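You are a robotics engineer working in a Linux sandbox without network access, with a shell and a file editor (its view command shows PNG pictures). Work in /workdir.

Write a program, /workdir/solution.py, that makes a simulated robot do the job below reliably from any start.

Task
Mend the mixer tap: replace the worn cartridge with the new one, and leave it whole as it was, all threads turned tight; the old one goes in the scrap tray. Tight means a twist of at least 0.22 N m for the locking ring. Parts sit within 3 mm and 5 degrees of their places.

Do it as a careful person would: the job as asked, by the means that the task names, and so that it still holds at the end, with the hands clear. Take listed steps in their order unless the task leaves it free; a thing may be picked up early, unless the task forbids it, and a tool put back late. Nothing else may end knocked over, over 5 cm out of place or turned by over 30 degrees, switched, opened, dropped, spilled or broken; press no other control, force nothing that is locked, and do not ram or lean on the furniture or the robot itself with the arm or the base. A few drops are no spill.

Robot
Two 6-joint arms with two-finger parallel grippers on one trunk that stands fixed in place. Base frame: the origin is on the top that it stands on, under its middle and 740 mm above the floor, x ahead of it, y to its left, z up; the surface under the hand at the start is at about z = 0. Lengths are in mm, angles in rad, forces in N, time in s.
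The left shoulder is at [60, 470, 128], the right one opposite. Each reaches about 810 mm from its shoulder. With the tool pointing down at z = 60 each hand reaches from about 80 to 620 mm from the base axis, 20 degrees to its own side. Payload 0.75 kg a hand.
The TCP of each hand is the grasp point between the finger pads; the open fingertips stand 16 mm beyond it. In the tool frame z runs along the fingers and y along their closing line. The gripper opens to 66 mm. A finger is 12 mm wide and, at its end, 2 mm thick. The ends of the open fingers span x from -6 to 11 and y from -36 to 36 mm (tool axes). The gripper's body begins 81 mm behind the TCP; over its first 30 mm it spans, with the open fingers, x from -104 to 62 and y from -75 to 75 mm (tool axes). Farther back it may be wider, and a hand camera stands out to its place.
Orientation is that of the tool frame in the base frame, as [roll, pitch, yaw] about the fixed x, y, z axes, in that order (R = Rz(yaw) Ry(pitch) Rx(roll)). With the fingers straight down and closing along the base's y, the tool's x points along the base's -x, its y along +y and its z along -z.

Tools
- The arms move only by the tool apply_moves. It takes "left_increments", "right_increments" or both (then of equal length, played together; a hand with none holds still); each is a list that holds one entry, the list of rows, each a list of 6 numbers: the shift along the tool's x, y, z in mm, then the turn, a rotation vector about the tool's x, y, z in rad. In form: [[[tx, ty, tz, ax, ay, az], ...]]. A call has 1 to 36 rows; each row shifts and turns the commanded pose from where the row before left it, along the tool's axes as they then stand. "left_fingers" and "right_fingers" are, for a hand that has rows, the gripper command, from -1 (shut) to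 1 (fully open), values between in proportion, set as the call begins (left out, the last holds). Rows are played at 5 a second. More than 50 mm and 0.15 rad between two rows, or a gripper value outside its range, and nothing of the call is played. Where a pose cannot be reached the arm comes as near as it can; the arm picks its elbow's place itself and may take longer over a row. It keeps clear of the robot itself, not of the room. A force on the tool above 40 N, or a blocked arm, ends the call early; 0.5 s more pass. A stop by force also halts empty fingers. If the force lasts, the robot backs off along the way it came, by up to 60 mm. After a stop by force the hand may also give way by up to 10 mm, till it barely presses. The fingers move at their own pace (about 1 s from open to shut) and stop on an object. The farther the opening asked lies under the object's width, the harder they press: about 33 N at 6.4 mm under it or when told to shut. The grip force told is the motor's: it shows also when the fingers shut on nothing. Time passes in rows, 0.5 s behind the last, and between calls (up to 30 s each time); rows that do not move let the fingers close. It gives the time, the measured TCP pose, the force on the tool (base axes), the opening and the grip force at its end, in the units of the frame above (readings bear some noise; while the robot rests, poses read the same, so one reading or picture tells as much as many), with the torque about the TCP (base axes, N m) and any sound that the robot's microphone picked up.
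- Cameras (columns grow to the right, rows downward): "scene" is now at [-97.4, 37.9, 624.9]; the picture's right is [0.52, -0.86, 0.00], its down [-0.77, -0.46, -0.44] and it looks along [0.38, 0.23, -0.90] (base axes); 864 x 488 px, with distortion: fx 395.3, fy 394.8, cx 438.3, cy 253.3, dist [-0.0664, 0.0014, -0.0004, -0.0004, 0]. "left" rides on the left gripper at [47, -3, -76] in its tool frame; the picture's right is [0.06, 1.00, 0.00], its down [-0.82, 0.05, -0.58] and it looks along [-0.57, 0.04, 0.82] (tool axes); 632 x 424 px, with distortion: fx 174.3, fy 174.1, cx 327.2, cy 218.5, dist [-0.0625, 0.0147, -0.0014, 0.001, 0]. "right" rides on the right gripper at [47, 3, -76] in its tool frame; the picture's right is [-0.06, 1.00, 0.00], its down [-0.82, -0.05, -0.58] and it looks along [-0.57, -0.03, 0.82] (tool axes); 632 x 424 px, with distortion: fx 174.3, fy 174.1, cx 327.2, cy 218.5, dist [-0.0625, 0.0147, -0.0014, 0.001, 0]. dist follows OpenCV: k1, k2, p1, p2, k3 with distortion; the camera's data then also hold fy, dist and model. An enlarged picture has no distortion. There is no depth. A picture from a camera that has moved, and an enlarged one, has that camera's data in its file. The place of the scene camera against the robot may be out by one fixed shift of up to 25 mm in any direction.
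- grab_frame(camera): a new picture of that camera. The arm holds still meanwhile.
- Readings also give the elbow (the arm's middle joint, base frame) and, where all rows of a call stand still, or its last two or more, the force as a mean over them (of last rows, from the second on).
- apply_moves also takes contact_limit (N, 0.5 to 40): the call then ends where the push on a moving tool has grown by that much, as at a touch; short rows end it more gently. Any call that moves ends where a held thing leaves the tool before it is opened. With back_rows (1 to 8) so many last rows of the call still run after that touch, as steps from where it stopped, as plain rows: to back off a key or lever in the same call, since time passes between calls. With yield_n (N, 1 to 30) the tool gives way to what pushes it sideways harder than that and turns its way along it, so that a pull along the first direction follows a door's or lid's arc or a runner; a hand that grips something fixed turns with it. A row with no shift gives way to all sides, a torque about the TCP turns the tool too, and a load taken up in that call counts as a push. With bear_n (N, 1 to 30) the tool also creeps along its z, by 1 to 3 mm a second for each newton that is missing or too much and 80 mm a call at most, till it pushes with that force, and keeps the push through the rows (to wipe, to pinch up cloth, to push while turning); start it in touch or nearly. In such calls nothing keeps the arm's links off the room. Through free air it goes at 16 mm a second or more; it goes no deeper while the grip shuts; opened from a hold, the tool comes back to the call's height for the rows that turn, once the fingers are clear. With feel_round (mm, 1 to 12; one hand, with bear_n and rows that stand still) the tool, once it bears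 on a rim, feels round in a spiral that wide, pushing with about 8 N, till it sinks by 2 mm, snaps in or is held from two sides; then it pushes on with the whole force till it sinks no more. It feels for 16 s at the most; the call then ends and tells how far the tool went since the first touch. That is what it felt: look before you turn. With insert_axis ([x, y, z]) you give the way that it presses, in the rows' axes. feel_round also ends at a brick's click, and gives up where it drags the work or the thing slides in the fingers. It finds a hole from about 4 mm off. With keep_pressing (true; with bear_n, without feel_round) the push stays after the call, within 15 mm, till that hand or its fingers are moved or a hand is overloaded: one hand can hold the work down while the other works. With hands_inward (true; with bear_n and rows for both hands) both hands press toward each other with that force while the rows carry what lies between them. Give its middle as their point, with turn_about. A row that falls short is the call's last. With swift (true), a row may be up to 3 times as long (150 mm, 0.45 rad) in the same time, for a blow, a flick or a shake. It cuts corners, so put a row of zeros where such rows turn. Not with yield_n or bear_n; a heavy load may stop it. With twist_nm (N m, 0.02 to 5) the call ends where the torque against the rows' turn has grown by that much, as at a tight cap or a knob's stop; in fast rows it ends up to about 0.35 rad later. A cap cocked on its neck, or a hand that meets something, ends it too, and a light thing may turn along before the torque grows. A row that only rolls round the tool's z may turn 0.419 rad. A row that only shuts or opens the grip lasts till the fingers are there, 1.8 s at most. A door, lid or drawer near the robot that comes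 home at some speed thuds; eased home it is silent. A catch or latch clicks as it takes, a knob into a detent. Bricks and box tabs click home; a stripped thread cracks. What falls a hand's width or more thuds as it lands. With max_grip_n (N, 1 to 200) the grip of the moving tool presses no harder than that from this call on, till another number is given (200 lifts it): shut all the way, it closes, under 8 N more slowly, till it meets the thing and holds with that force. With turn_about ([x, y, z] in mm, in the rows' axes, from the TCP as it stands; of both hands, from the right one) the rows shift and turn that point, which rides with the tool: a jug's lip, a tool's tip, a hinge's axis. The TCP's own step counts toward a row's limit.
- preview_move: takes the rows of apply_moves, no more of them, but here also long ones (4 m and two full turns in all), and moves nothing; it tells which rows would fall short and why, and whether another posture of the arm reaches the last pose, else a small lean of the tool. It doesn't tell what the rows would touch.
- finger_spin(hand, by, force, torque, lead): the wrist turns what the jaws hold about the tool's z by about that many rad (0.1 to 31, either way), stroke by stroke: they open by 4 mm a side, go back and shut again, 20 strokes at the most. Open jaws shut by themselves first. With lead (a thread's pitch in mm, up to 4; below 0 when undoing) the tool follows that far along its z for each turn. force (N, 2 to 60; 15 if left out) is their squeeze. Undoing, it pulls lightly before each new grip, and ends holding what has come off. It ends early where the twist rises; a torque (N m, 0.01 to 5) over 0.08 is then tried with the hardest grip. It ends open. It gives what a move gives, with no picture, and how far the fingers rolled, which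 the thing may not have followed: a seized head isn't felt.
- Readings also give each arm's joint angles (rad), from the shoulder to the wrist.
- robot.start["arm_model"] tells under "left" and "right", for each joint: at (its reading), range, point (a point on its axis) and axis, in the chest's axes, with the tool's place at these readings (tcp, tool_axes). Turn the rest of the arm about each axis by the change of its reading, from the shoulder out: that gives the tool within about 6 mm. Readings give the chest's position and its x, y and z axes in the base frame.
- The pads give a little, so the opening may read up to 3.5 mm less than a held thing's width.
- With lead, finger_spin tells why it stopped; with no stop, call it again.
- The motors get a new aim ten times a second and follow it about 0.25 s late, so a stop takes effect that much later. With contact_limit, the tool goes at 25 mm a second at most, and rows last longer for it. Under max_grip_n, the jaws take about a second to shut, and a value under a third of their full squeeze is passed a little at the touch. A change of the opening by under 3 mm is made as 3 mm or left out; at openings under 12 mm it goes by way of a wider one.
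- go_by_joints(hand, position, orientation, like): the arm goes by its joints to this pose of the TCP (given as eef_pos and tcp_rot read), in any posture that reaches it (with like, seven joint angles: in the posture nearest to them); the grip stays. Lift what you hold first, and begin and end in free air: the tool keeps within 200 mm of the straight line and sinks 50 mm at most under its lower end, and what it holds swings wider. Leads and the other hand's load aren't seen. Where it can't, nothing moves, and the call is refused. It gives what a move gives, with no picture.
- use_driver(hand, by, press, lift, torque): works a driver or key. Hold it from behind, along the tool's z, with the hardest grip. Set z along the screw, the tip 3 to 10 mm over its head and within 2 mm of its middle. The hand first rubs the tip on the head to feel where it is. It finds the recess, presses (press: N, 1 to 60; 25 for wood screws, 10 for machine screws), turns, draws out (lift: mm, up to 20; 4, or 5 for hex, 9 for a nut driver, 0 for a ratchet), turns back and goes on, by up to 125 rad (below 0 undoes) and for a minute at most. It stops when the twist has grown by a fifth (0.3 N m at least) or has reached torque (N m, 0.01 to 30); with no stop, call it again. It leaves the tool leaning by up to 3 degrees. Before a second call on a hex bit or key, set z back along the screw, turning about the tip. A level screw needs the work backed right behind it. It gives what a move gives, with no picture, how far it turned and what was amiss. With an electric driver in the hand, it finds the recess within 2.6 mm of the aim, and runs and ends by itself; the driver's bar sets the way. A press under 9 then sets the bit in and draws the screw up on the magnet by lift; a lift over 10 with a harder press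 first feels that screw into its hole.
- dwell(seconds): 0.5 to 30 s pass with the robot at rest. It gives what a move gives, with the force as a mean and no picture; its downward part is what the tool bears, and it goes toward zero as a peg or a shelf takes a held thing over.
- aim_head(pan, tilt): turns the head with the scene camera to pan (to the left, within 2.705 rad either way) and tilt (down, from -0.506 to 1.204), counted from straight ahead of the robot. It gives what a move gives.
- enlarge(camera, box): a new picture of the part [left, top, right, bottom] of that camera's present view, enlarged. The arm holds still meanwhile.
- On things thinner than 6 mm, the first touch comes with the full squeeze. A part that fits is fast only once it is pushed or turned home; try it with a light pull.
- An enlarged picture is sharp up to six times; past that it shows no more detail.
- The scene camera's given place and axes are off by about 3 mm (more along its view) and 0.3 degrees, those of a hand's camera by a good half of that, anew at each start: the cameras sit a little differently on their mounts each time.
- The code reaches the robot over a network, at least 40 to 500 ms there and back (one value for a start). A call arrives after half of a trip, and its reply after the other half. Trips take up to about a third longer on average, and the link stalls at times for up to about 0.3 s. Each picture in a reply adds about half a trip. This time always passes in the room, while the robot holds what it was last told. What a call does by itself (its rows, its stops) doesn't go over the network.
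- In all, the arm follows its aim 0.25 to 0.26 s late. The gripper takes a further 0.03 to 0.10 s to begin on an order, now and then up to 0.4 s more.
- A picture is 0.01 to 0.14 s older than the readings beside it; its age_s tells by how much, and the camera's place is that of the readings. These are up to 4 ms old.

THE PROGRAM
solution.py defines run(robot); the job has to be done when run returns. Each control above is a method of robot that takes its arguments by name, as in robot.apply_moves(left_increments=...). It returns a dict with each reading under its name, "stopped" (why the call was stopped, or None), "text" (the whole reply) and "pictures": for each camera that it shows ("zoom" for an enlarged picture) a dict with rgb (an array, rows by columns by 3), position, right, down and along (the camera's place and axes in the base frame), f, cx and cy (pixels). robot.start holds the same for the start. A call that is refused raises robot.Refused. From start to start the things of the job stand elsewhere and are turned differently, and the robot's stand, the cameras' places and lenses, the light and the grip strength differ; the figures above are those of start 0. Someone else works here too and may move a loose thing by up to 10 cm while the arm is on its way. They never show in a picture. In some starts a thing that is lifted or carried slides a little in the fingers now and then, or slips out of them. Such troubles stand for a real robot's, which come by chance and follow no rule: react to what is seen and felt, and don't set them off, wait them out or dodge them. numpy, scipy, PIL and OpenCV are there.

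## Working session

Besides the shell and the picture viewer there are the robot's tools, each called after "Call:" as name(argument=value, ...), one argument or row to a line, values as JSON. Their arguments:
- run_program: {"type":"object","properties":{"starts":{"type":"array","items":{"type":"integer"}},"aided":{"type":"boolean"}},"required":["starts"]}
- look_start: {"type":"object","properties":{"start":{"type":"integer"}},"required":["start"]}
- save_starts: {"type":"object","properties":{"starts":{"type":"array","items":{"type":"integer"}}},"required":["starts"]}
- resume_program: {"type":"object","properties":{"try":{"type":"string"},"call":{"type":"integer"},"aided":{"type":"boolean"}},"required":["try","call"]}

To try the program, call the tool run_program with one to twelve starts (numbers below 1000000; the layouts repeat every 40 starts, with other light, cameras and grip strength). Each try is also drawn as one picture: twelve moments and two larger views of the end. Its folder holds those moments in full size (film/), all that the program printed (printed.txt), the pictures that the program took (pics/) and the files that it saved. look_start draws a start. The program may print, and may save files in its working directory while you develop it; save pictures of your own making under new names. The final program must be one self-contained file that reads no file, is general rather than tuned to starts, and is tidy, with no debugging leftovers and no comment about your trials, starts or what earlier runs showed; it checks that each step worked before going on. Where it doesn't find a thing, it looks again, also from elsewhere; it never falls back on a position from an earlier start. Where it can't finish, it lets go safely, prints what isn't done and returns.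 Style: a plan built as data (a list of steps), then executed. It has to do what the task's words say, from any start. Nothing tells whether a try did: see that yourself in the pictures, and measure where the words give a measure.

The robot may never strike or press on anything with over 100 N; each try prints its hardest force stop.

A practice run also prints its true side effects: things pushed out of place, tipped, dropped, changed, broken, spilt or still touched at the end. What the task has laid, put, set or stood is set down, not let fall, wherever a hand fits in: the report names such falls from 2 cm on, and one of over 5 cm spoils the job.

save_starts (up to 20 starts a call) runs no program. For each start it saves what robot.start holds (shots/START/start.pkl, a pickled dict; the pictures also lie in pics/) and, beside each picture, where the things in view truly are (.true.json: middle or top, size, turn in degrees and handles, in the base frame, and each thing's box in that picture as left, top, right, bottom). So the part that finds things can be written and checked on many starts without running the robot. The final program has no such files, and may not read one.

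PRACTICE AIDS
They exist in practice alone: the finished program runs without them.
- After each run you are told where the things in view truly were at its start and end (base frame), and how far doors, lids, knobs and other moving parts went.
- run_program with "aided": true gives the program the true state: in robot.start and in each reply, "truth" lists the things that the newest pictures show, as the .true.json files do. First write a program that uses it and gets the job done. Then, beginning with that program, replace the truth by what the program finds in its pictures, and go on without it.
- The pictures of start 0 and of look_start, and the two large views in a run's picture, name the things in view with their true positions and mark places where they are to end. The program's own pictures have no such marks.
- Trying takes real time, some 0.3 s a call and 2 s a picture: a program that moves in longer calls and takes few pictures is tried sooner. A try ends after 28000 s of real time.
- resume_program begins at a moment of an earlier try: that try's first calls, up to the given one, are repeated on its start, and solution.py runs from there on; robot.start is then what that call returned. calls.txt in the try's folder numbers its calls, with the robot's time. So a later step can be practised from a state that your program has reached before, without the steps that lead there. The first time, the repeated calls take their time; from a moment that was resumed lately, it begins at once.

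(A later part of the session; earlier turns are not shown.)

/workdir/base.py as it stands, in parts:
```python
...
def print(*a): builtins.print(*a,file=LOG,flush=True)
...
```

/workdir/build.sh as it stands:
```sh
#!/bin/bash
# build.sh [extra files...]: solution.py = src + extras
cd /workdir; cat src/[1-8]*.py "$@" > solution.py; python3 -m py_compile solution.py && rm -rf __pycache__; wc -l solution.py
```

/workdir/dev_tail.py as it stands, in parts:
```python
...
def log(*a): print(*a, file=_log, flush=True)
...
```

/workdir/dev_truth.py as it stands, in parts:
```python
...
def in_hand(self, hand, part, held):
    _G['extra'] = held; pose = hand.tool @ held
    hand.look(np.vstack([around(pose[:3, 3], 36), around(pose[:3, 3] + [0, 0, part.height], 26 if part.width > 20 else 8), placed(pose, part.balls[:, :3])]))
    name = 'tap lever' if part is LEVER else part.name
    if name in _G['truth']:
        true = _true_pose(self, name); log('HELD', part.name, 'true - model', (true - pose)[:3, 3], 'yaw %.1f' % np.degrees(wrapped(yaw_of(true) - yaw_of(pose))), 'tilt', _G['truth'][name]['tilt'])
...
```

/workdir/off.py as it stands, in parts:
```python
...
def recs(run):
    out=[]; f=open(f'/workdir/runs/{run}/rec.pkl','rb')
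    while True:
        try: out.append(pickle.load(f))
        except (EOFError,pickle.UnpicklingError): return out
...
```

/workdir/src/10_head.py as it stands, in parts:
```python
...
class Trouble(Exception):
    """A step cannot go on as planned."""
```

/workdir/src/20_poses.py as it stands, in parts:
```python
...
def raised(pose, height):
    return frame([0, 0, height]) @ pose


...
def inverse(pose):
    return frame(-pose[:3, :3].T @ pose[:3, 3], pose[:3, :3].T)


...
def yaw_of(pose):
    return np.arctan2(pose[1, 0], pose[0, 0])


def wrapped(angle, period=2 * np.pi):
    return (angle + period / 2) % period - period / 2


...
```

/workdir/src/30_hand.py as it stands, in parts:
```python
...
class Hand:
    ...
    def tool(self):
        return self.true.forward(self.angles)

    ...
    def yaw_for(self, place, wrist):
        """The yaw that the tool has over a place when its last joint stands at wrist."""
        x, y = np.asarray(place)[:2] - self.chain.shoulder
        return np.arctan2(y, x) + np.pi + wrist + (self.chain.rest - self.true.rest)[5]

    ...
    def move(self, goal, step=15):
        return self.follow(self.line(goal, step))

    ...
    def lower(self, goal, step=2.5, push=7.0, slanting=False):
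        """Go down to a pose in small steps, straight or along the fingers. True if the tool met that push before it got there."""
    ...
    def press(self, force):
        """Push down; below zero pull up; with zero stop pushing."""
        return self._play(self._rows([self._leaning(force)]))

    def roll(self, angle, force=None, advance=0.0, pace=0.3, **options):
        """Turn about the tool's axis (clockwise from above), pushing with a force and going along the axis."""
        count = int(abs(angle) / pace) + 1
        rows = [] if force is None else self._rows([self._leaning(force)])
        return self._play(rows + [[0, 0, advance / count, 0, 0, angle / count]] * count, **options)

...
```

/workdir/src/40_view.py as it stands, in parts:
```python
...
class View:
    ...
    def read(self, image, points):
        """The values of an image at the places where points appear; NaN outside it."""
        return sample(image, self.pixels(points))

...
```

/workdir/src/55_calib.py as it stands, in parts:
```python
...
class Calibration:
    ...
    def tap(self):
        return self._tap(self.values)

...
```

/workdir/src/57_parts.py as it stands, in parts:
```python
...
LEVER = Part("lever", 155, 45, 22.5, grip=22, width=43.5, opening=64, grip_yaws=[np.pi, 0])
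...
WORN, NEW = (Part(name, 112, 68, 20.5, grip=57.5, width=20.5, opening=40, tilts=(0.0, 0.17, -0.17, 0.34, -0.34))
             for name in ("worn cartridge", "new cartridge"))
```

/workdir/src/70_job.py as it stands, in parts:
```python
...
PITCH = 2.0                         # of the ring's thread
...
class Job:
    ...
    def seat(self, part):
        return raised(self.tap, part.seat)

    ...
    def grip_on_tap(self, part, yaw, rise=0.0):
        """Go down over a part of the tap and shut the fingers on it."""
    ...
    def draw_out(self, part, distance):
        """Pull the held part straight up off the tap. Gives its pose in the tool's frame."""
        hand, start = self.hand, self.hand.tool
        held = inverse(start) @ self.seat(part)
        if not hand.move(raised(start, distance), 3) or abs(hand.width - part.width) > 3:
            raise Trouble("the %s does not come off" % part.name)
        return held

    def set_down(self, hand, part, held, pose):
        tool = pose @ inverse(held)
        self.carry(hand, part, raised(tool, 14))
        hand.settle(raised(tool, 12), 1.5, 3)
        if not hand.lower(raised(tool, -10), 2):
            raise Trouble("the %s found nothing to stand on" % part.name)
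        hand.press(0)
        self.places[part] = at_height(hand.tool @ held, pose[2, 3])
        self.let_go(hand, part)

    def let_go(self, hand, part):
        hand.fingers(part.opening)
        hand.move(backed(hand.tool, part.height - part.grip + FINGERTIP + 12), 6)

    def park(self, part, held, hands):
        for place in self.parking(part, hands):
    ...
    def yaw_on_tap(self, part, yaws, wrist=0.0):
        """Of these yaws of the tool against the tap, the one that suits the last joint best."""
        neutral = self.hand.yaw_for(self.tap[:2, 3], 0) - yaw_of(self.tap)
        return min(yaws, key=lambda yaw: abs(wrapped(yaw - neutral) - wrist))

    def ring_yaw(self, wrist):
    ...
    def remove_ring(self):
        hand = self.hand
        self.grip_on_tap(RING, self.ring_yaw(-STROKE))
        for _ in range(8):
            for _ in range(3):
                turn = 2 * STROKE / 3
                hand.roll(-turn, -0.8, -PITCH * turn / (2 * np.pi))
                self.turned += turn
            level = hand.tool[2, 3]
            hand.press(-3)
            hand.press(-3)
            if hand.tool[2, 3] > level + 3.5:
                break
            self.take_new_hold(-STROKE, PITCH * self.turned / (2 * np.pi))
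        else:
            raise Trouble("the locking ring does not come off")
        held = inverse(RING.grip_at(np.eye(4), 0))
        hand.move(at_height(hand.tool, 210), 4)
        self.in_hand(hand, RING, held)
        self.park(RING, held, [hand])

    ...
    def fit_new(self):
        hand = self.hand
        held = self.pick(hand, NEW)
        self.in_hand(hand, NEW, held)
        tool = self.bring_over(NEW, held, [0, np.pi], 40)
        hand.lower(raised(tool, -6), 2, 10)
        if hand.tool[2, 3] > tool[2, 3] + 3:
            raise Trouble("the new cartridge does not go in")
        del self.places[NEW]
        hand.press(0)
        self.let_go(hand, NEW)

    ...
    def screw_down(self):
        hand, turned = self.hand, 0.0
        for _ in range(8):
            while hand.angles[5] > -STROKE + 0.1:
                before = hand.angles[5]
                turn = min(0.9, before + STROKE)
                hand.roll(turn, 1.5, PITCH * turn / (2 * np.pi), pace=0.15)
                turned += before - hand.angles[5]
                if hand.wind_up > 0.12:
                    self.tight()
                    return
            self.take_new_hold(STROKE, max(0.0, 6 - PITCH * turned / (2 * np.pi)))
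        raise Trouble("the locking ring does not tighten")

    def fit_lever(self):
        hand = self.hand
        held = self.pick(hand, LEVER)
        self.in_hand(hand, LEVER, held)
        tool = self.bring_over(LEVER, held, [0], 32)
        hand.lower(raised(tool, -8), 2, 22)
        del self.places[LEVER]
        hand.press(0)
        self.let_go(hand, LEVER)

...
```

```bash
cd /workdir && cat > sh1.py <<'E'
import sys,re
for s in sys.argv[2:]:
    print('==',s); prev=''
    for l in open(f'runs/{sys.argv[1]}_start{s}/log.txt'):
        l=l.rstrip()
        if l.startswith(('PULL','PUSH')):
            m=re.search(r' p(.*) q6.* w *([\d.]+) *(.*)',prev); print(l[:100],'|',re.sub(' +',' ',m[1]),m[2],m[3][:30])
        elif 'picture' not in l: 
            prev=l
            if 'press' not in l and 'grip_on_tap' not in l and 'calib' not in l and 'CAL' not in l and s in('0','1'): print('     ',re.sub(' +',' ',l[25:])[:130])
E
python3 sh1.py 015 0 4 10 11 1
```

```text
== 0
PULL 2 Fr 20.4 Fz 1.5 lag [ -1. -48.  -6.   4.  -6.  -2.] rise -0.1 [155.0, 200.0] 0 -90.0 | ress p -0.5 0.5 176.2 tilt 0.5 42.7 
PULL 4 Fr 3.4 Fz -12.1 lag [ -2. -54.  -7.   7.  -7.  -3.] rise -0.1 [155.0, 200.0] 0 -90.0 | ress p -0.5 0.5 176.2 tilt 0.5 42.7 
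PULL 6 Fr -10.1 Fz -10.1 lag [ -3. -56.  10.   7. -16.  -3.] rise 7.5 [161.0, 208.0] 1 -90.0 | ress p -1.7 -0.2 183.7 tilt 0.6 42.7 heard: pop
PULL 8 Fr 0.5 Fz -6.8 lag [ -2. -55.  10.   5. -13.  -3.] rise 19.2 [170.0, 220.0] 2 -90.0 | ress p -3.3 -1.0 195.5 tilt 2.1 42.7 
       p -0.3 -0.7 211.5 tilt 0.4 q6-0.56 F-12.8 22.4 -11.1 tw 0.01 wu 5 w 42.7
      ntre': [321.0, 59.0, 212.0], 'size': [121.0, 45.0, 45.0], 'yaw': -90.0, 'tilt': 1, 'foot_top_z': [188.0, 235.0]}
      e p 2.1 0.8 205.0 tilt 1.3 q6-0.56 F -2.3 4.5 -0.8 tw-0.00 wu 4 w 42.7
      e p 0.9 -0.2 202.8 tilt 1.2 q6-0.56 F 4.8 -6.9 -2.9 tw-0.00 wu 5 w 42.7
      e p -1.0 -0.8 211.0 tilt 0.6 q6-0.57 F 13.1-23.5 7.0 tw-0.02 wu -1 w 42.7
      e p 1.2 1.1 205.7 tilt 0.3 q6-0.56 F 1.8 -3.3 4.6 tw 0.03 wu 3 w 42.7
      e p -0.2 0.2 205.4 tilt 0.7 q6-0.57 F -5.2 10.3 -4.2 tw-0.01 wu 3 w 42.7
      e p 0.8 -0.8 208.1 tilt 0.4 q6-0.56 F 12.8-21.8 6.2 tw 0.02 wu 1 w 42.7
      e p -1.3 -0.4 208.5 tilt 0.8 q6-0.56 F 13.6-22.0 6.3 tw-0.02 wu 0 w 42.7
       p -0.6 -0.4 206.4 tilt 0.2 q6-0.56 F -5.9 8.7 -3.8 tw-0.06 wu -0 w 42.7
       p 0.5 -0.3 203.3 tilt 0.4 q6-0.56 F 7.6-12.6 0.3 tw 0.01 wu 0 w 42.7
       p 0.0 0.6 200.0 tilt 0.3 q6-0.56 F 15.4-26.8 7.5 tw 0.02 wu 1 w 42.7
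       p -0.2 0.1 198.5 tilt 0.2 q6-0.56 F 14.8-24.3 7.2 tw-0.02 wu 3 w 42.7
       p -0.0 -0.5 195.7 tilt 0.2 q6-0.56 F 13.7-25.6 6.9 tw 0.00 wu 9 w 42.7
       p 0.4 -0.1 193.7 tilt 0.2 q6-0.56 F 15.4-23.0 5.9 tw 0.01 wu 10 w 42.7
       p 0.2 -0.5 190.1 tilt 0.2 q6-0.57 F 14.5-24.3 6.8 tw-0.05 wu -1 w 42.7
       p 0.2 -0.5 189.3 tilt 0.2 q6-0.57 F 14.1-21.9 6.4 tw 0.05 wu -3 w 42.7
       p 0.2 -0.5 185.8 tilt 0.1 q6-0.57 F 11.7-19.2 5.0 tw-0.01 wu -3 w 42.7
       p -0.5 0.2 185.2 tilt 0.2 q6-0.56 F 14.4-23.6 6.4 tw-0.03 wu -2 w 42.7
       p -0.1 0.4 184.6 tilt 0.3 q6-0.57 F 2.7 -4.8 -3.4 tw-0.03 wu -2 w 42.7
       p 0.6 0.3 180.4 tilt 0.1 q6-0.57 F 4.5 -7.8 5.9 tw-0.03 wu -2 w 42.7
PUSH 2 Fr 10.0 Fz 5.4 lag [-3. -7. 17.  5.  0. -2.] rise 1.4 [156.0, 201.0] 0 -90.0 | ress p -0.2 0.8 177.7 tilt 0.3 42.7 
PUSH 5 Fr 1.1 Fz 9.4 lag [-2.  8. 15.  5.  4.  1.] rise 0.9 [156.0, 201.0] 0 -90.0 | ress p -0.2 0.8 177.2 tilt 0.3 42.7 
PUSH 8 Fr 15.7 Fz 20.5 lag [-3. 15. 24.  6.  0. -2.] rise 0.9 [155.0, 201.0] 0 -90.0 | ress p -0.2 0.8 177.2 tilt 0.3 42.7 
PUSH 11 Fr -8.8 Fz 10.1 lag [-3. 23. 28.  6.  0. -2.] rise 0.9 [155.0, 201.0] 0 -90.0 | ress p -0.2 0.9 177.2 tilt 0.3 42.7 
PUSH 14 Fr 6.5 Fz 21.8 lag [-2. 32. 30.  6.  1. -2.] rise 1.0 [155.0, 201.0] 0 -90.0 | ress p 0.1 1.0 177.3 tilt 0.3 42.7 
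PUSH 17 Fr 13.8 Fz 6.9 lag [0. 0. 0. 0. 0. 0.] rise -0.2 [155.0, 200.0] 0 -90.0 | ress p -0.5 0.5 176.1 tilt 0.2 42.7 stopped in row 1 (left hand): 
      ers p -0.9 1.4 176.2 tilt 0.4 q6-0.57 F 4.3 -8.5 4.5 tw-0.03 wu 3 w 63.8
      /follow p 1.6 3.2 235.5 tilt 1.2 q6-0.57 F-13.3 22.3 -12.1 tw 0.00 wu 1 w 63.8
== 4
PULL 2 Fr 26.2 Fz -0.5 lag [ -2. -55.   4.   7. -13.  -0.] rise -0.2 [155.0, 200.0] 0 -90.0 | ress p 0.8 0.1 173.9 tilt 0.7 43.1 
PULL 4 Fr 14.7 Fz -6.3 lag [ -1. -59.  -1.   6. -11.  -0.] rise -0.1 [155.0, 200.0] 0 -90.0 | ress p 0.8 0.1 174.0 tilt 0.6 43.1 
PULL 6 Fr 10.3 Fz -2.0 lag [ -1. -45.   2.   6. -11.   1.] rise 11.7 [164.0, 212.0] 2 -90.0 | ress p 0.9 0.1 185.7 tilt 1.1 43.1 heard: pop
PUSH 2 Fr -13.2 Fz -0.6 lag [-2.  1. 15. 10. -2. -1.] rise 1.3 [156.0, 201.0] 0 -90.0 | ress p 1.3 0.4 175.4 tilt 0.6 43.1 
PUSH 5 Fr 12.9 Fz 16.7 lag [-2. 10. 22.  9. -3. -1.] rise 1.2 [155.0, 201.0] 0 -90.0 | ress p 1.3 0.3 175.3 tilt 0.6 43.1 
PUSH 8 Fr 11.3 Fz 20.2 lag [-2. 18. 26.  8. -4. -0.] rise 1.1 [155.0, 201.0] 0 -90.0 | ress p 1.3 0.4 175.2 tilt 0.6 43.1 
PUSH 11 Fr 6.7 Fz 20.8 lag [-2. 26. 29. 10. -3. -2.] rise 1.1 [155.0, 201.0] 0 -90.0 | ress p 1.4 0.4 175.2 tilt 0.6 43.1 
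PUSH 14 Fr 10.3 Fz 26.5 lag [-1. 30. 36.  9. -3. -2.] rise 0.2 [154.0, 200.0] 0 -90.0 | ress p 0.8 0.1 174.3 tilt 0.6 43.1 heard: snap
PUSH 17 Fr -12.7 Fz 15.7 lag [-2. 43. 35.  9. -0. -1.] rise 0.2 [154.0, 200.0] 0 -90.0 | ress p 0.8 0.1 174.3 tilt 0.5 43.1 
PUSH 20 Fr 9.1 Fz 31.4 lag [-2. 47. 45.  9. -7. -1.] rise 0.2 [154.0, 200.0] 0 -90.0 | ress p 0.9 0.1 174.3 tilt 0.6 43.1 
PUSH 23 Fr 9.6 Fz 3.6 lag [0. 0. 0. 0. 0. 0.] rise -4.2 [155.0, 200.0] 0 -90.0 | ress p 1.9 0.3 169.9 tilt 1.0 42.8 stopped in row 1 (left hand): 
== 10
PULL 2 Fr 10.2 Fz -7.7 lag [ -2. -42. -12.  11.  -1.  -1.] rise 0.1 [155.0, 200.0] 0 -90.0 | ress p 0.3 0.1 177.7 tilt 0.2 43.0 
PULL 4 Fr -0.7 Fz -15.6 lag [ -3. -47. -15.  13.  -1.  -2.] rise 0.1 [155.0, 200.0] 0 -90.0 | ress p 0.3 0.1 177.7 tilt 0.3 43.0 
PULL 6 Fr 4.1 Fz -16.2 lag [ -3. -53. -17.  11.  -2.  -1.] rise 0.1 [155.0, 200.0] 0 -90.0 | ress p 0.3 0.2 177.7 tilt 0.3 43.0 
PULL 8 Fr 5.8 Fz -3.2 lag [ -3. -41.  -7.  14.  -6.  -4.] rise 11.6 [163.0, 212.0] 1 -90.0 | ress p -0.5 -0.4 189.2 tilt 1.7 43.0 heard: pop
PUSH 2 Fr 5.6 Fz 4.0 lag [-2.  3. -4. 14.  7. -0.] rise 1.7 [156.0, 201.0] 0 -90.0 | ress p 0.6 0.4 179.3 tilt 0.1 43.0 
PUSH 5 Fr 3.3 Fz 10.4 lag [-2. 12. -0. 13.  9. -1.] rise 1.2 [155.0, 201.0] 0 -90.0 | ress p 0.7 -0.0 178.8 tilt 0.1 43.0 
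PUSH 8 Fr 0.8 Fz 13.7 lag [-3. 20.  5. 13.  8. -2.] rise 1.1 [155.0, 201.0] 0 -90.0 | ress p 0.7 -0.1 178.7 tilt 0.1 43.0 
PUSH 11 Fr -9.9 Fz 9.0 lag [-2. 25. 12. 12.  4. -2.] rise 1.1 [155.0, 201.0] 0 -90.0 | ress p 0.8 -0.1 178.7 tilt 0.1 43.0 
PUSH 14 Fr -10.5 Fz 12.8 lag [-3. 32. 15. 14.  5. -2.] rise 0.9 [155.0, 201.0] 0 -90.0 | ress p 0.8 -0.1 178.5 tilt 0.2 43.0 
PUSH 17 Fr 2.1 Fz 21.4 lag [-2. 39. 20. 12.  4. -1.] rise 0.8 [155.0, 201.0] 0 -90.0 | ress p 0.8 -0.1 178.4 tilt 0.4 43.0 
PUSH 20 Fr 3.2 Fz 25.3 lag [-3. 48. 20. 13.  9. -2.] rise 0.4 [154.0, 201.0] 1 -90.0 | ress p 0.8 0.1 178.0 tilt 0.4 43.0 
PUSH 23 Fr -4.8 Fz 23.9 lag [-3. 53. 26. 13.  9. -3.] rise -0.4 [154.0, 200.0] 0 -90.0 | ress p 0.4 -0.1 177.2 tilt 0.4 43.0 heard: snap
PUSH 26 Fr -2.4 Fz 29.2 lag [-3. 62. 29. 13.  8. -2.] rise -0.5 [154.0, 200.0] 0 -90.0 | ress p 0.4 -0.2 177.1 tilt 0.4 43.0 
PUSH 29 Fr 13.3 Fz 37.4 lag [-3. 68. 35. 14.  5. -3.] rise -0.7 [154.0, 200.0] 0 -90.0 | ress p 0.5 -0.2 176.9 tilt 0.4 43.0 
PUSH 32 Fr 7.0 Fz 5.5 lag [0. 0. 0. 0. 0. 0.] rise -1.1 [154.0, 200.0] 0 -90.0 | ress p 0.7 0.1 176.5 tilt 0.4 43.0 stopped in row 1 (left hand): 
== 11
PULL 2 Fr 17.4 Fz 3.5 lag [ -1. -46.  10.   4. -13.   1.] rise 6.0 [160.0, 206.0] 1 -90.0 | ress p -1.7 -0.9 183.0 tilt 1.2 43.0 heard: pop
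PULL 4 Fr -3.0 Fz -9.9 lag [ -2. -49. -10.   4.  -4.   0.] rise 8.3 [162.0, 209.0] 1 -90.0 | ress p -1.6 -0.8 185.3 tilt 1.4 43.0 
PULL 6 Fr 2.0 Fz -6.7 lag [ -2. -50.   5.   5. -12.   0.] rise 18.1 [170.0, 219.0] 2 -90.0 | ress p -2.1 -1.1 195.1 tilt 2.5 43.0 
PUSH 2 Fr -0.5 Fz 3.2 lag [-2.  1. 13.  3. -1.  0.] rise 1.4 [155.0, 202.0] 1 -90.0 | ress p -0.4 -0.0 178.4 tilt 0.0 43.0 
PUSH 5 Fr 9.4 Fz 13.3 lag [-2.  9. 17.  5. -0. -0.] rise 1.1 [155.0, 201.0] 1 -90.0 | ress p -0.4 -0.0 178.1 tilt 0.0 43.0 
PUSH 8 Fr 8.2 Fz 15.3 lag [-2. 17. 22.  5. -1.  0.] rise 1.1 [155.0, 201.0] 1 -90.0 | ress p -0.4 -0.0 178.1 tilt 0.0 43.0 
PUSH 11 Fr -9.9 Fz 9.0 lag [-2. 25. 26.  5. -1.  0.] rise 1.1 [155.0, 201.0] 1 -90.0 | ress p -0.4 -0.0 178.1 tilt 0.0 43.0 
PUSH 14 Fr 13.6 Fz 24.7 lag [-2. 33. 30.  5. -1. -0.] rise 1.0 [155.0, 201.0] 1 -90.0 | ress p -0.4 -0.0 178.0 tilt 0.0 43.0 
PUSH 17 Fr 16.4 Fz 27.4 lag [-2. 41. 29.  5.  6.  1.] rise -0.2 [155.0, 200.0] 0 -90.0 | ress p -0.8 -0.4 176.8 tilt 0.1 43.0 heard: snap
PUSH 20 Fr 12.2 Fz 7.0 lag [0. 0. 0. 0. 0. 0.] rise -0.3 [155.0, 200.0] 0 -90.0 | ress p -0.7 -0.4 176.7 tilt 0.1 43.0 stopped in row 1 (left hand): 
== 1
PULL 2 Fr -4.0 Fz 4.2 lag [ -2. -21. -10.   7.   1.  -2.] rise 0.5 [157.0, 203.0] 0 90.0 | ress p -1.1 0.2 177.2 tilt 0.5 43.0 heard: pop
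PULL 4 Fr 2.8 Fz -5.5 lag [ -2. -17. -10.   5.  -2.  -2.] rise 4.2 [159.0, 205.0] 0 90.0 | ress p -1.5 -0.2 180.9 tilt 0.2 43.0 
PULL 6 Fr 1.7 Fz -6.8 lag [ -3. -18. -11.   8.   1.  -2.] rise 9.6 [164.0, 212.0] 1 90.0 | ress p -1.0 -0.3 186.3 tilt 0.8 43.0 
PULL 8 Fr -0.7 Fz -9.0 lag [ -2. -18. -13.   6.   1.  -2.] rise 16.4 [170.0, 220.0] 2 90.0 | ress p -0.8 -0.3 193.1 tilt 1.9 43.0 
       p -1.4 -1.1 213.1 tilt 0.4 q6-0.29 F -3.1 11.6 -8.2 tw-0.02 wu 0 w 43.0
      ntre': [129.0, 92.0, 214.0], 'size': [121.0, 45.0, 45.0], 'yaw': 90.0, 'tilt': 0, 'foot_top_z': [191.0, 237.0]}
      e p -0.5 0.2 209.4 tilt 0.3 q6-0.29 F 0.0 -2.6 5.2 tw 0.01 wu -0 w 43.0
      e p -1.0 0.3 208.6 tilt 0.4 q6-0.29 F 1.2 -0.3 3.4 tw 0.01 wu 3 w 43.0
      e p 0.9 -1.2 208.0 tilt 0.5 q6-0.29 F 0.1 -3.4 4.6 tw-0.05 wu 9 w 43.0
      e p -0.4 0.2 207.7 tilt 0.2 q6-0.29 F 3.5-10.1 -0.9 tw-0.01 wu 6 w 43.0
       p -0.2 -0.1 206.1 tilt 0.1 q6-0.30 F 3.4-12.9 4.8 tw-0.04 wu 2 w 43.0
       p 0.3 -0.6 203.7 tilt 0.2 q6-0.29 F 2.1-12.3 3.7 tw 0.07 wu -2 w 43.0
       p -0.1 -0.0 199.8 tilt 0.2 q6-0.29 F -0.6 -0.5 3.9 tw 0.01 wu -0 w 43.0
       p -0.4 -0.3 196.8 tilt 0.2 q6-0.29 F -0.4 -3.3 5.1 tw 0.02 wu -0 w 43.0
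       p 0.2 0.1 194.9 tilt 0.3 q6-0.29 F 0.7 -2.0 6.1 tw 0.04 wu 2 w 43.0
       p 0.0 -0.1 191.8 tilt 0.2 q6-0.29 F 0.3 -1.1 5.5 tw 0.03 wu 3 w 43.0
       p 0.4 -0.5 190.2 tilt 0.3 q6-0.29 F 0.5 -2.9 13.6 tw-0.01 wu 1 w 43.0
       p -0.2 0.1 186.1 tilt 0.1 q6-0.29 F 1.3 -2.4 5.5 tw 0.05 wu 3 w 43.0
       p 0.1 0.1 183.3 tilt 0.2 q6-0.29 F 1.5 -1.3 5.5 tw-0.03 wu 5 w 43.0
       p 0.1 0.1 180.7 tilt 0.3 q6-0.29 F 0.2 0.6 6.1 tw-0.02 wu 5 w 43.0
PUSH 2 Fr 2.4 Fz 4.2 lag [-0. 12.  7.  5. -1. -1.] rise 1.8 [156.0, 201.0] 0 90.0 | ress p -1.2 0.2 178.5 tilt 0.6 43.0 
PUSH 5 Fr 8.1 Fz 18.1 lag [-1. 17. 16.  5. -1. -2.] rise 0.7 [155.0, 201.0] 0 90.0 | ress p -1.3 0.2 177.4 tilt 0.7 43.0 
PUSH 8 Fr 10.9 Fz 22.1 lag [-2. 25. 19.  6.  1. -3.] rise 0.6 [155.0, 201.0] 0 90.0 | ress p -1.4 0.3 177.3 tilt 0.5 43.0 
PUSH 11 Fr 11.3 Fz 25.2 lag [-1. 31. 22.  5.  2. -0.] rise 0.5 [155.0, 201.0] 0 90.0 | ress p -1.6 0.3 177.2 tilt 0.4 43.0 
PUSH 14 Fr 9.0 Fz 27.2 lag [-1. 33. 27.  5.  3. -1.] rise -0.3 [155.0, 200.0] 0 90.0 | ress p -1.3 0.5 176.3 tilt 0.3 43.0 heard: snap
PUSH 17 Fr 13.8 Fz 35.9 lag [-1. 41. 31.  4.  2. -3.] rise -0.5 [155.0, 200.0] 0 90.0 | ress p -1.4 0.6 176.2 tilt 0.4 43.2 
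PUSH 20 Fr 11.1 Fz 31.6 lag [-1. 43. 32.  4.  3. -2.] rise -2.5 [155.0, 200.0] 0 90.0 | ress p -1.6 0.5 174.2 tilt 0.4 43.2 
PUSH 23 Fr 11.0 Fz 34.8 lag [-1. 48. 37.  5.  1. -2.] rise -4.4 [155.0, 200.0] 0 90.0 | ress p -2.2 0.5 172.3 tilt 0.4 43.0 
      ers p -2.2 1.0 172.4 tilt 0.7 q6-0.29 F 2.4 -5.7 2.7 tw 0.03 wu 4 w 63.9
      /follow p -2.3 0.2 220.9 tilt 0.8 q6-0.29 F 0.5 2.2 -7.5 tw 0.00 wu 7 w 63.9
```

```bash
cd /workdir && grep -h "stopped" runs/015_start0/log.txt | cut -c100-; python3 - <<'E'
from off import *
for name,kw,r,who in recs('015_start0'):
    if r.get('stopped'): print(r['text'][-400:])
p='src/70_job.py'; s=open(p).read()
old=s[s.index('        held = inverse(start) @ self.seat(part)\n'):s.index('    def set_down')]
new='''        held = inverse(start) @ self.seat(part)
        for force in np.arange(1, 26, 1.5):
            if not hand.press(-force) or hand.tool[2, 3] > start[2, 3] + 2.5:
                break
        if not hand.move(raised(start, distance), 3) or abs(hand.width - part.width) > 3:
            raise Trouble("the %s does not come off" % part.name)
        return held

    def push_home(self, most):
        """Push harder and harder. True as soon as the part is heard to snap in."""
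        hand = self.hand
        for force in np.arange(3, most + 1, 2):
            free = hand.press(force)
            if "snap" in hand.heard or not free:
                break
        snapped = "snap" in hand.heard
        hand.press(0)
        return snapped

'''
s=s.replace(old,new)
s=s.replace('''        neutral = self.hand.yaw_for(self.tap[:2, 3], 0) - yaw_of(self.tap)
        self.grip_on_tap(LEVER, next(yaw for yaw in LEVER.grip_yaws if abs(wrapped(yaw - neutral)) < 2.8))
''','''        self.grip_on_tap(LEVER, self.yaw_on_tap(LEVER, LEVER.grip_yaws))
''')
s=s.replace('hand.roll(-turn, -0.8,','hand.roll(-turn, -1,').replace('''            hand.press(-3)
            hand.press(-3)
''','''            hand.press(-3)
            hand.press(-4)
''').replace('hand.roll(turn, 1.5, PITCH','hand.roll(turn, 3, PITCH')
s=s.replace('''        hand.lower(raised(tool, -6), 2, 10)
''','''        hand.lower(raised(tool, 1), 2, 10)
        self.push_home(11)
''').replace('''        hand.lower(raised(tool, -8), 2, 22)
''','''        hand.lower(raised(tool, 2), 2.5, 10)
        self.push_home(30)
''').replace('''        del self.places[NEW]
        hand.press(0)
''','''        del self.places[NEW]
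''').replace('''        del self.places[LEVER]
        hand.press(0)
''','''        del self.places[LEVER]
''')
open(p,'w').write(s)
E
sed -i 's/26 if part.width > 20 else 8/26 if part.width > 30 else 12/' dev_truth.py; ./build.sh dev_tail.py dev_truth.py
```

```text
F  7.1-11.8   6.9 tw-0.04 wu  -0 w 42.7 stopped in row 1 (left hand): the force on the tool passed its limit at 40 N (the readings are from after the stop); the commanded pose is now the measured one heard: snap
nts allow a turn about the tool's z of: [2.443, -3.491]
chest position: [0.0, 0.1, 128.1]
chest axes: [[1.0, 0.0, 0.0001], [0.0, 1.0, 0.0], [-0.0001, 0.0, 1.0]]
head pan, tilt: [0.099, 1.121]
heard: snap
stops so far: 1, the hardest at 40 N
stopped in row 1 (left hand): the force on the tool passed its limit at 40 N (the readings are from after the stop); the commanded pose is now the measured one
1344 solution.py
```

Call:
run_program(
  starts=[0,4,10,11,2,3],
  aided=true,
)

```text
start 0: the program ran to its end; ended at 194 s after 139 calls; force stops 1, the hardest at 40 N; side effects: mx worn is still touched; picture: runs/016_start0/film.png
truly, at the start (base frame, mm): new cartridge middle [401.0, 157.0, 34.0], turned 57.0 degrees; locking ring middle [320.0, 20.0, 141.0], turned -90.0 degrees; tap lever middle [320.0, 58.0, 177.0], turned -90.0 degrees; tray top [227.0, 398.0, 4.0], turned -119.0 degrees; scrap tray middle [227.0, 398.0, 13.0], turned -119.0 degrees; leaflet middle [577.0, 167.0, 133.0], turned -85.0 degrees
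truly, at the end (base frame, mm): new cartridge middle [401.0, 157.0, 34.0], turned 57.0 degrees; locking ring middle [34.0, 210.0, 12.0], turned 7.0 degrees; tap lever middle [159.0, 166.0, 23.0], turned -95.0 degrees; worn cartridge middle [321.0, 20.0, 146.0], turned -90.0 degrees; tray top [227.0, 398.0, 4.0], turned -119.0 degrees; leaflet middle [577.0, 167.0, 133.0], turned -85.0 degrees; scrap tray middle [227.0, 398.0, 13.0], turned -119.0 degrees
Stopped: the fingers missed the worn cartridge. Not done: put the worn cartridge in the scrap tray, seat, put the new cartridge in, look, screw the locking ring on, look, push the lever on, look, take the hands away.
calls 139 clock 194.4 real 237

start 4: the program ran to its end; ended at 520 s after 340 calls; force stops 2, the hardest at 47 N; side effects: mx ring is still touched; picture: runs/016_start4/film.png
truly, at the start (base frame, mm): new cartridge middle [89.0, 113.0, 34.0], turned 2.0 degrees; locking ring middle [170.0, -30.0, 141.0], turned -90.0 degrees; tap lever middle [170.0, 8.0, 177.0], turned -90.0 degrees; tray top [116.0, 251.0, 4.0], turned -83.0 degrees; scrap tray middle [116.0, 251.0, 13.0], turned -83.0 degrees
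truly, at the end (base frame, mm): new cartridge middle [170.0, -30.0, 146.0], turned -91.0 degrees; locking ring middle [170.0, -30.0, 141.0], turned 176.0 degrees; tap lever middle [331.0, 315.0, 23.0], turned -150.0 degrees; worn cartridge middle [114.0, 249.0, 38.0], turned -144.0 degrees; tray top [116.0, 251.0, 4.0], turned -83.0 degrees; leaflet middle [397.0, -27.0, 133.0], turned -79.0 degrees; scrap tray middle [116.0, 251.0, 13.0], turned -83.0 degrees
Stopped: the left hand met something. Not done: screw the locking ring on, look, push the lever on, look, take the hands away.
calls 340 clock 520.3 real 562

start 10: the program ran to its end; ended at 272 s after 187 calls; force stops 0; side effects: mx cartridge is still touched; picture: runs/016_start10/film.png
truly, at the start (base frame, mm): new cartridge middle [191.0, 194.0, 34.0], turned 179.0 degrees; locking ring middle [220.0, 20.0, 141.0], turned -90.0 degrees; tap lever middle [220.0, 58.0, 177.0], turned -90.0 degrees; tray top [331.0, 407.0, 4.0], turned -59.0 degrees; scrap tray middle [331.0, 407.0, 13.0], turned -59.0 degrees
truly, at the end (base frame, mm): new cartridge middle [193.0, 193.0, 34.0], turned -171.0 degrees; locking ring middle [-39.0, 269.0, 12.0], turned -31.0 degrees; tap lever middle [75.0, 223.0, 23.0], turned -112.0 degrees; worn cartridge middle [342.0, 424.0, 38.0], turned -28.0 degrees; tray top [331.0, 407.0, 4.0], turned -59.0 degrees; scrap tray middle [331.0, 407.0, 13.0], turned -59.0 degrees; leaflet middle [519.0, 76.0, 133.0], turned -76.0 degrees
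Stopped: the fingers missed the new cartridge. Not done: put the new cartridge in, look, screw the locking ring on, look, push the lever on, look, take the hands away.
calls 187 clock 272.2 real 305

start 11: the program ran to its end; ended at 228 s after 161 calls; force stops 0; side effects: mx worn is still touched; picture: runs/016_start11/film.png
truly, at the start (base frame, mm): new cartridge middle [191.0, 366.0, 34.0], turned -80.0 degrees; locking ring middle [320.0, 20.0, 141.0], turned -90.0 degrees; tap lever middle [320.0, 58.0, 177.0], turned -90.0 degrees; tray top [326.0, 263.0, 4.0], turned -76.0 degrees; scrap tray middle [326.0, 263.0, 13.0], turned -76.0 degrees; leaflet middle [600.0, 130.0, 133.0], turned -81.0 degrees
truly, at the end (base frame, mm): new cartridge middle [191.0, 366.0, 34.0], turned -80.0 degrees; locking ring middle [41.0, 211.0, 12.0], turned 7.0 degrees; tap lever middle [164.0, 191.0, 23.0], turned -94.0 degrees; worn cartridge middle [321.0, 19.0, 191.0], turned -86.0 degrees; tray top [326.0, 263.0, 4.0], turned -76.0 degrees; scrap tray middle [326.0, 263.0, 13.0], turned -76.0 degrees; leaflet middle [600.0, 130.0, 133.0], turned -81.0 degrees
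Traceback (most recent call last):
  File "solution.py", line 1297, in run
    try: _run0(_Rec(robot))
         ~~~~~^^^^^^^^^^^^^
  File "solution.py", line 1227, in run
    step(job)
    ~~~~^^^^^
  File "solution.py", line 1141, in scrap_worn
    self.carry(hand, WORN, at_height(pose @ inverse(held), TRAVEL - 10))
                                     ~~~~~^~~~~~~~~~~~~~~
ValueError: matmul: Input operand 0 does not have enough dimensions (has 0, gufunc core with signature (n?,k),(k,m?)->(n?,m?) requires 1)

calls 161 clock 227.7 real 261

start 2: the program ran to its end; ended at 539 s after 318 calls; force stops 2, the hardest at 42 N; side effects: mx ring is still touched; picture: runs/016_start2/film.png
truly, at the start (base frame, mm): new cartridge middle [186.0, 109.0, 34.0], turned -157.0 degrees; locking ring middle [320.0, 20.0, 141.0], turned -90.0 degrees; tap lever middle [320.0, 58.0, 177.0], turned -90.0 degrees; tray top [257.0, 315.0, 4.0], turned 1.0 degrees; scrap tray middle [257.0, 315.0, 13.0], turned 1.0 degrees; leaflet middle [578.0, 78.0, 133.0], turned -77.0 degrees
truly, at the end (base frame, mm): new cartridge middle [320.0, 20.0, 146.0], turned -92.0 degrees; locking ring middle [320.0, 20.0, 141.0], turned -175.0 degrees; tap lever middle [103.0, 229.0, 23.0], turned -104.0 degrees; worn cartridge middle [250.0, 323.0, 38.0], turned 34.0 degrees; tray top [257.0, 315.0, 4.0], turned 1.0 degrees; leaflet middle [578.0, 78.0, 133.0], turned -77.0 degrees; scrap tray middle [257.0, 315.0, 13.0], turned 1.0 degrees
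Stopped: the left hand met something. Not done: screw the locking ring on, look, push the lever on, look, take the hands away.
calls 318 clock 539.1 real 548

start 3: the program ran to its end; ended at 213 s after 138 calls; force stops 0; side effects: mx worn is still touched; picture: runs/016_start3/film.png
truly, at the start (base frame, mm): new cartridge middle [165.0, 53.0, 34.0], turned -118.0 degrees; locking ring middle [320.0, 20.0, 141.0], turned -90.0 degrees; tap lever middle [320.0, 58.0, 177.0], turned -90.0 degrees; tray top [161.0, 272.0, 4.0], turned 89.0 degrees; scrap tray middle [161.0, 272.0, 13.0], turned 89.0 degrees; leaflet middle [552.0, 92.0, 133.0], turned -72.0 degrees
truly, at the end (base frame, mm): new cartridge middle [165.0, 53.0, 34.0], turned -118.0 degrees; locking ring middle [300.0, 457.0, 12.0], turned 98.0 degrees; tap lever middle [359.0, 347.0, 23.0], turned -166.0 degrees; worn cartridge middle [320.0, 20.0, 146.0], turned -90.0 degrees; tray top [161.0, 272.0, 4.0], turned 89.0 degrees; leaflet middle [552.0, 92.0, 133.0], turned -72.0 degrees; scrap tray middle [161.0, 272.0, 13.0], turned 89.0 degrees
Stopped: the fingers missed the worn cartridge. Not done: put the worn cartridge in the scrap tray, seat, put the new cartridge in, look, screw the locking ring on, look, push the lever on, look, take the hands away.
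calls 138 clock 213.3 real 254
```

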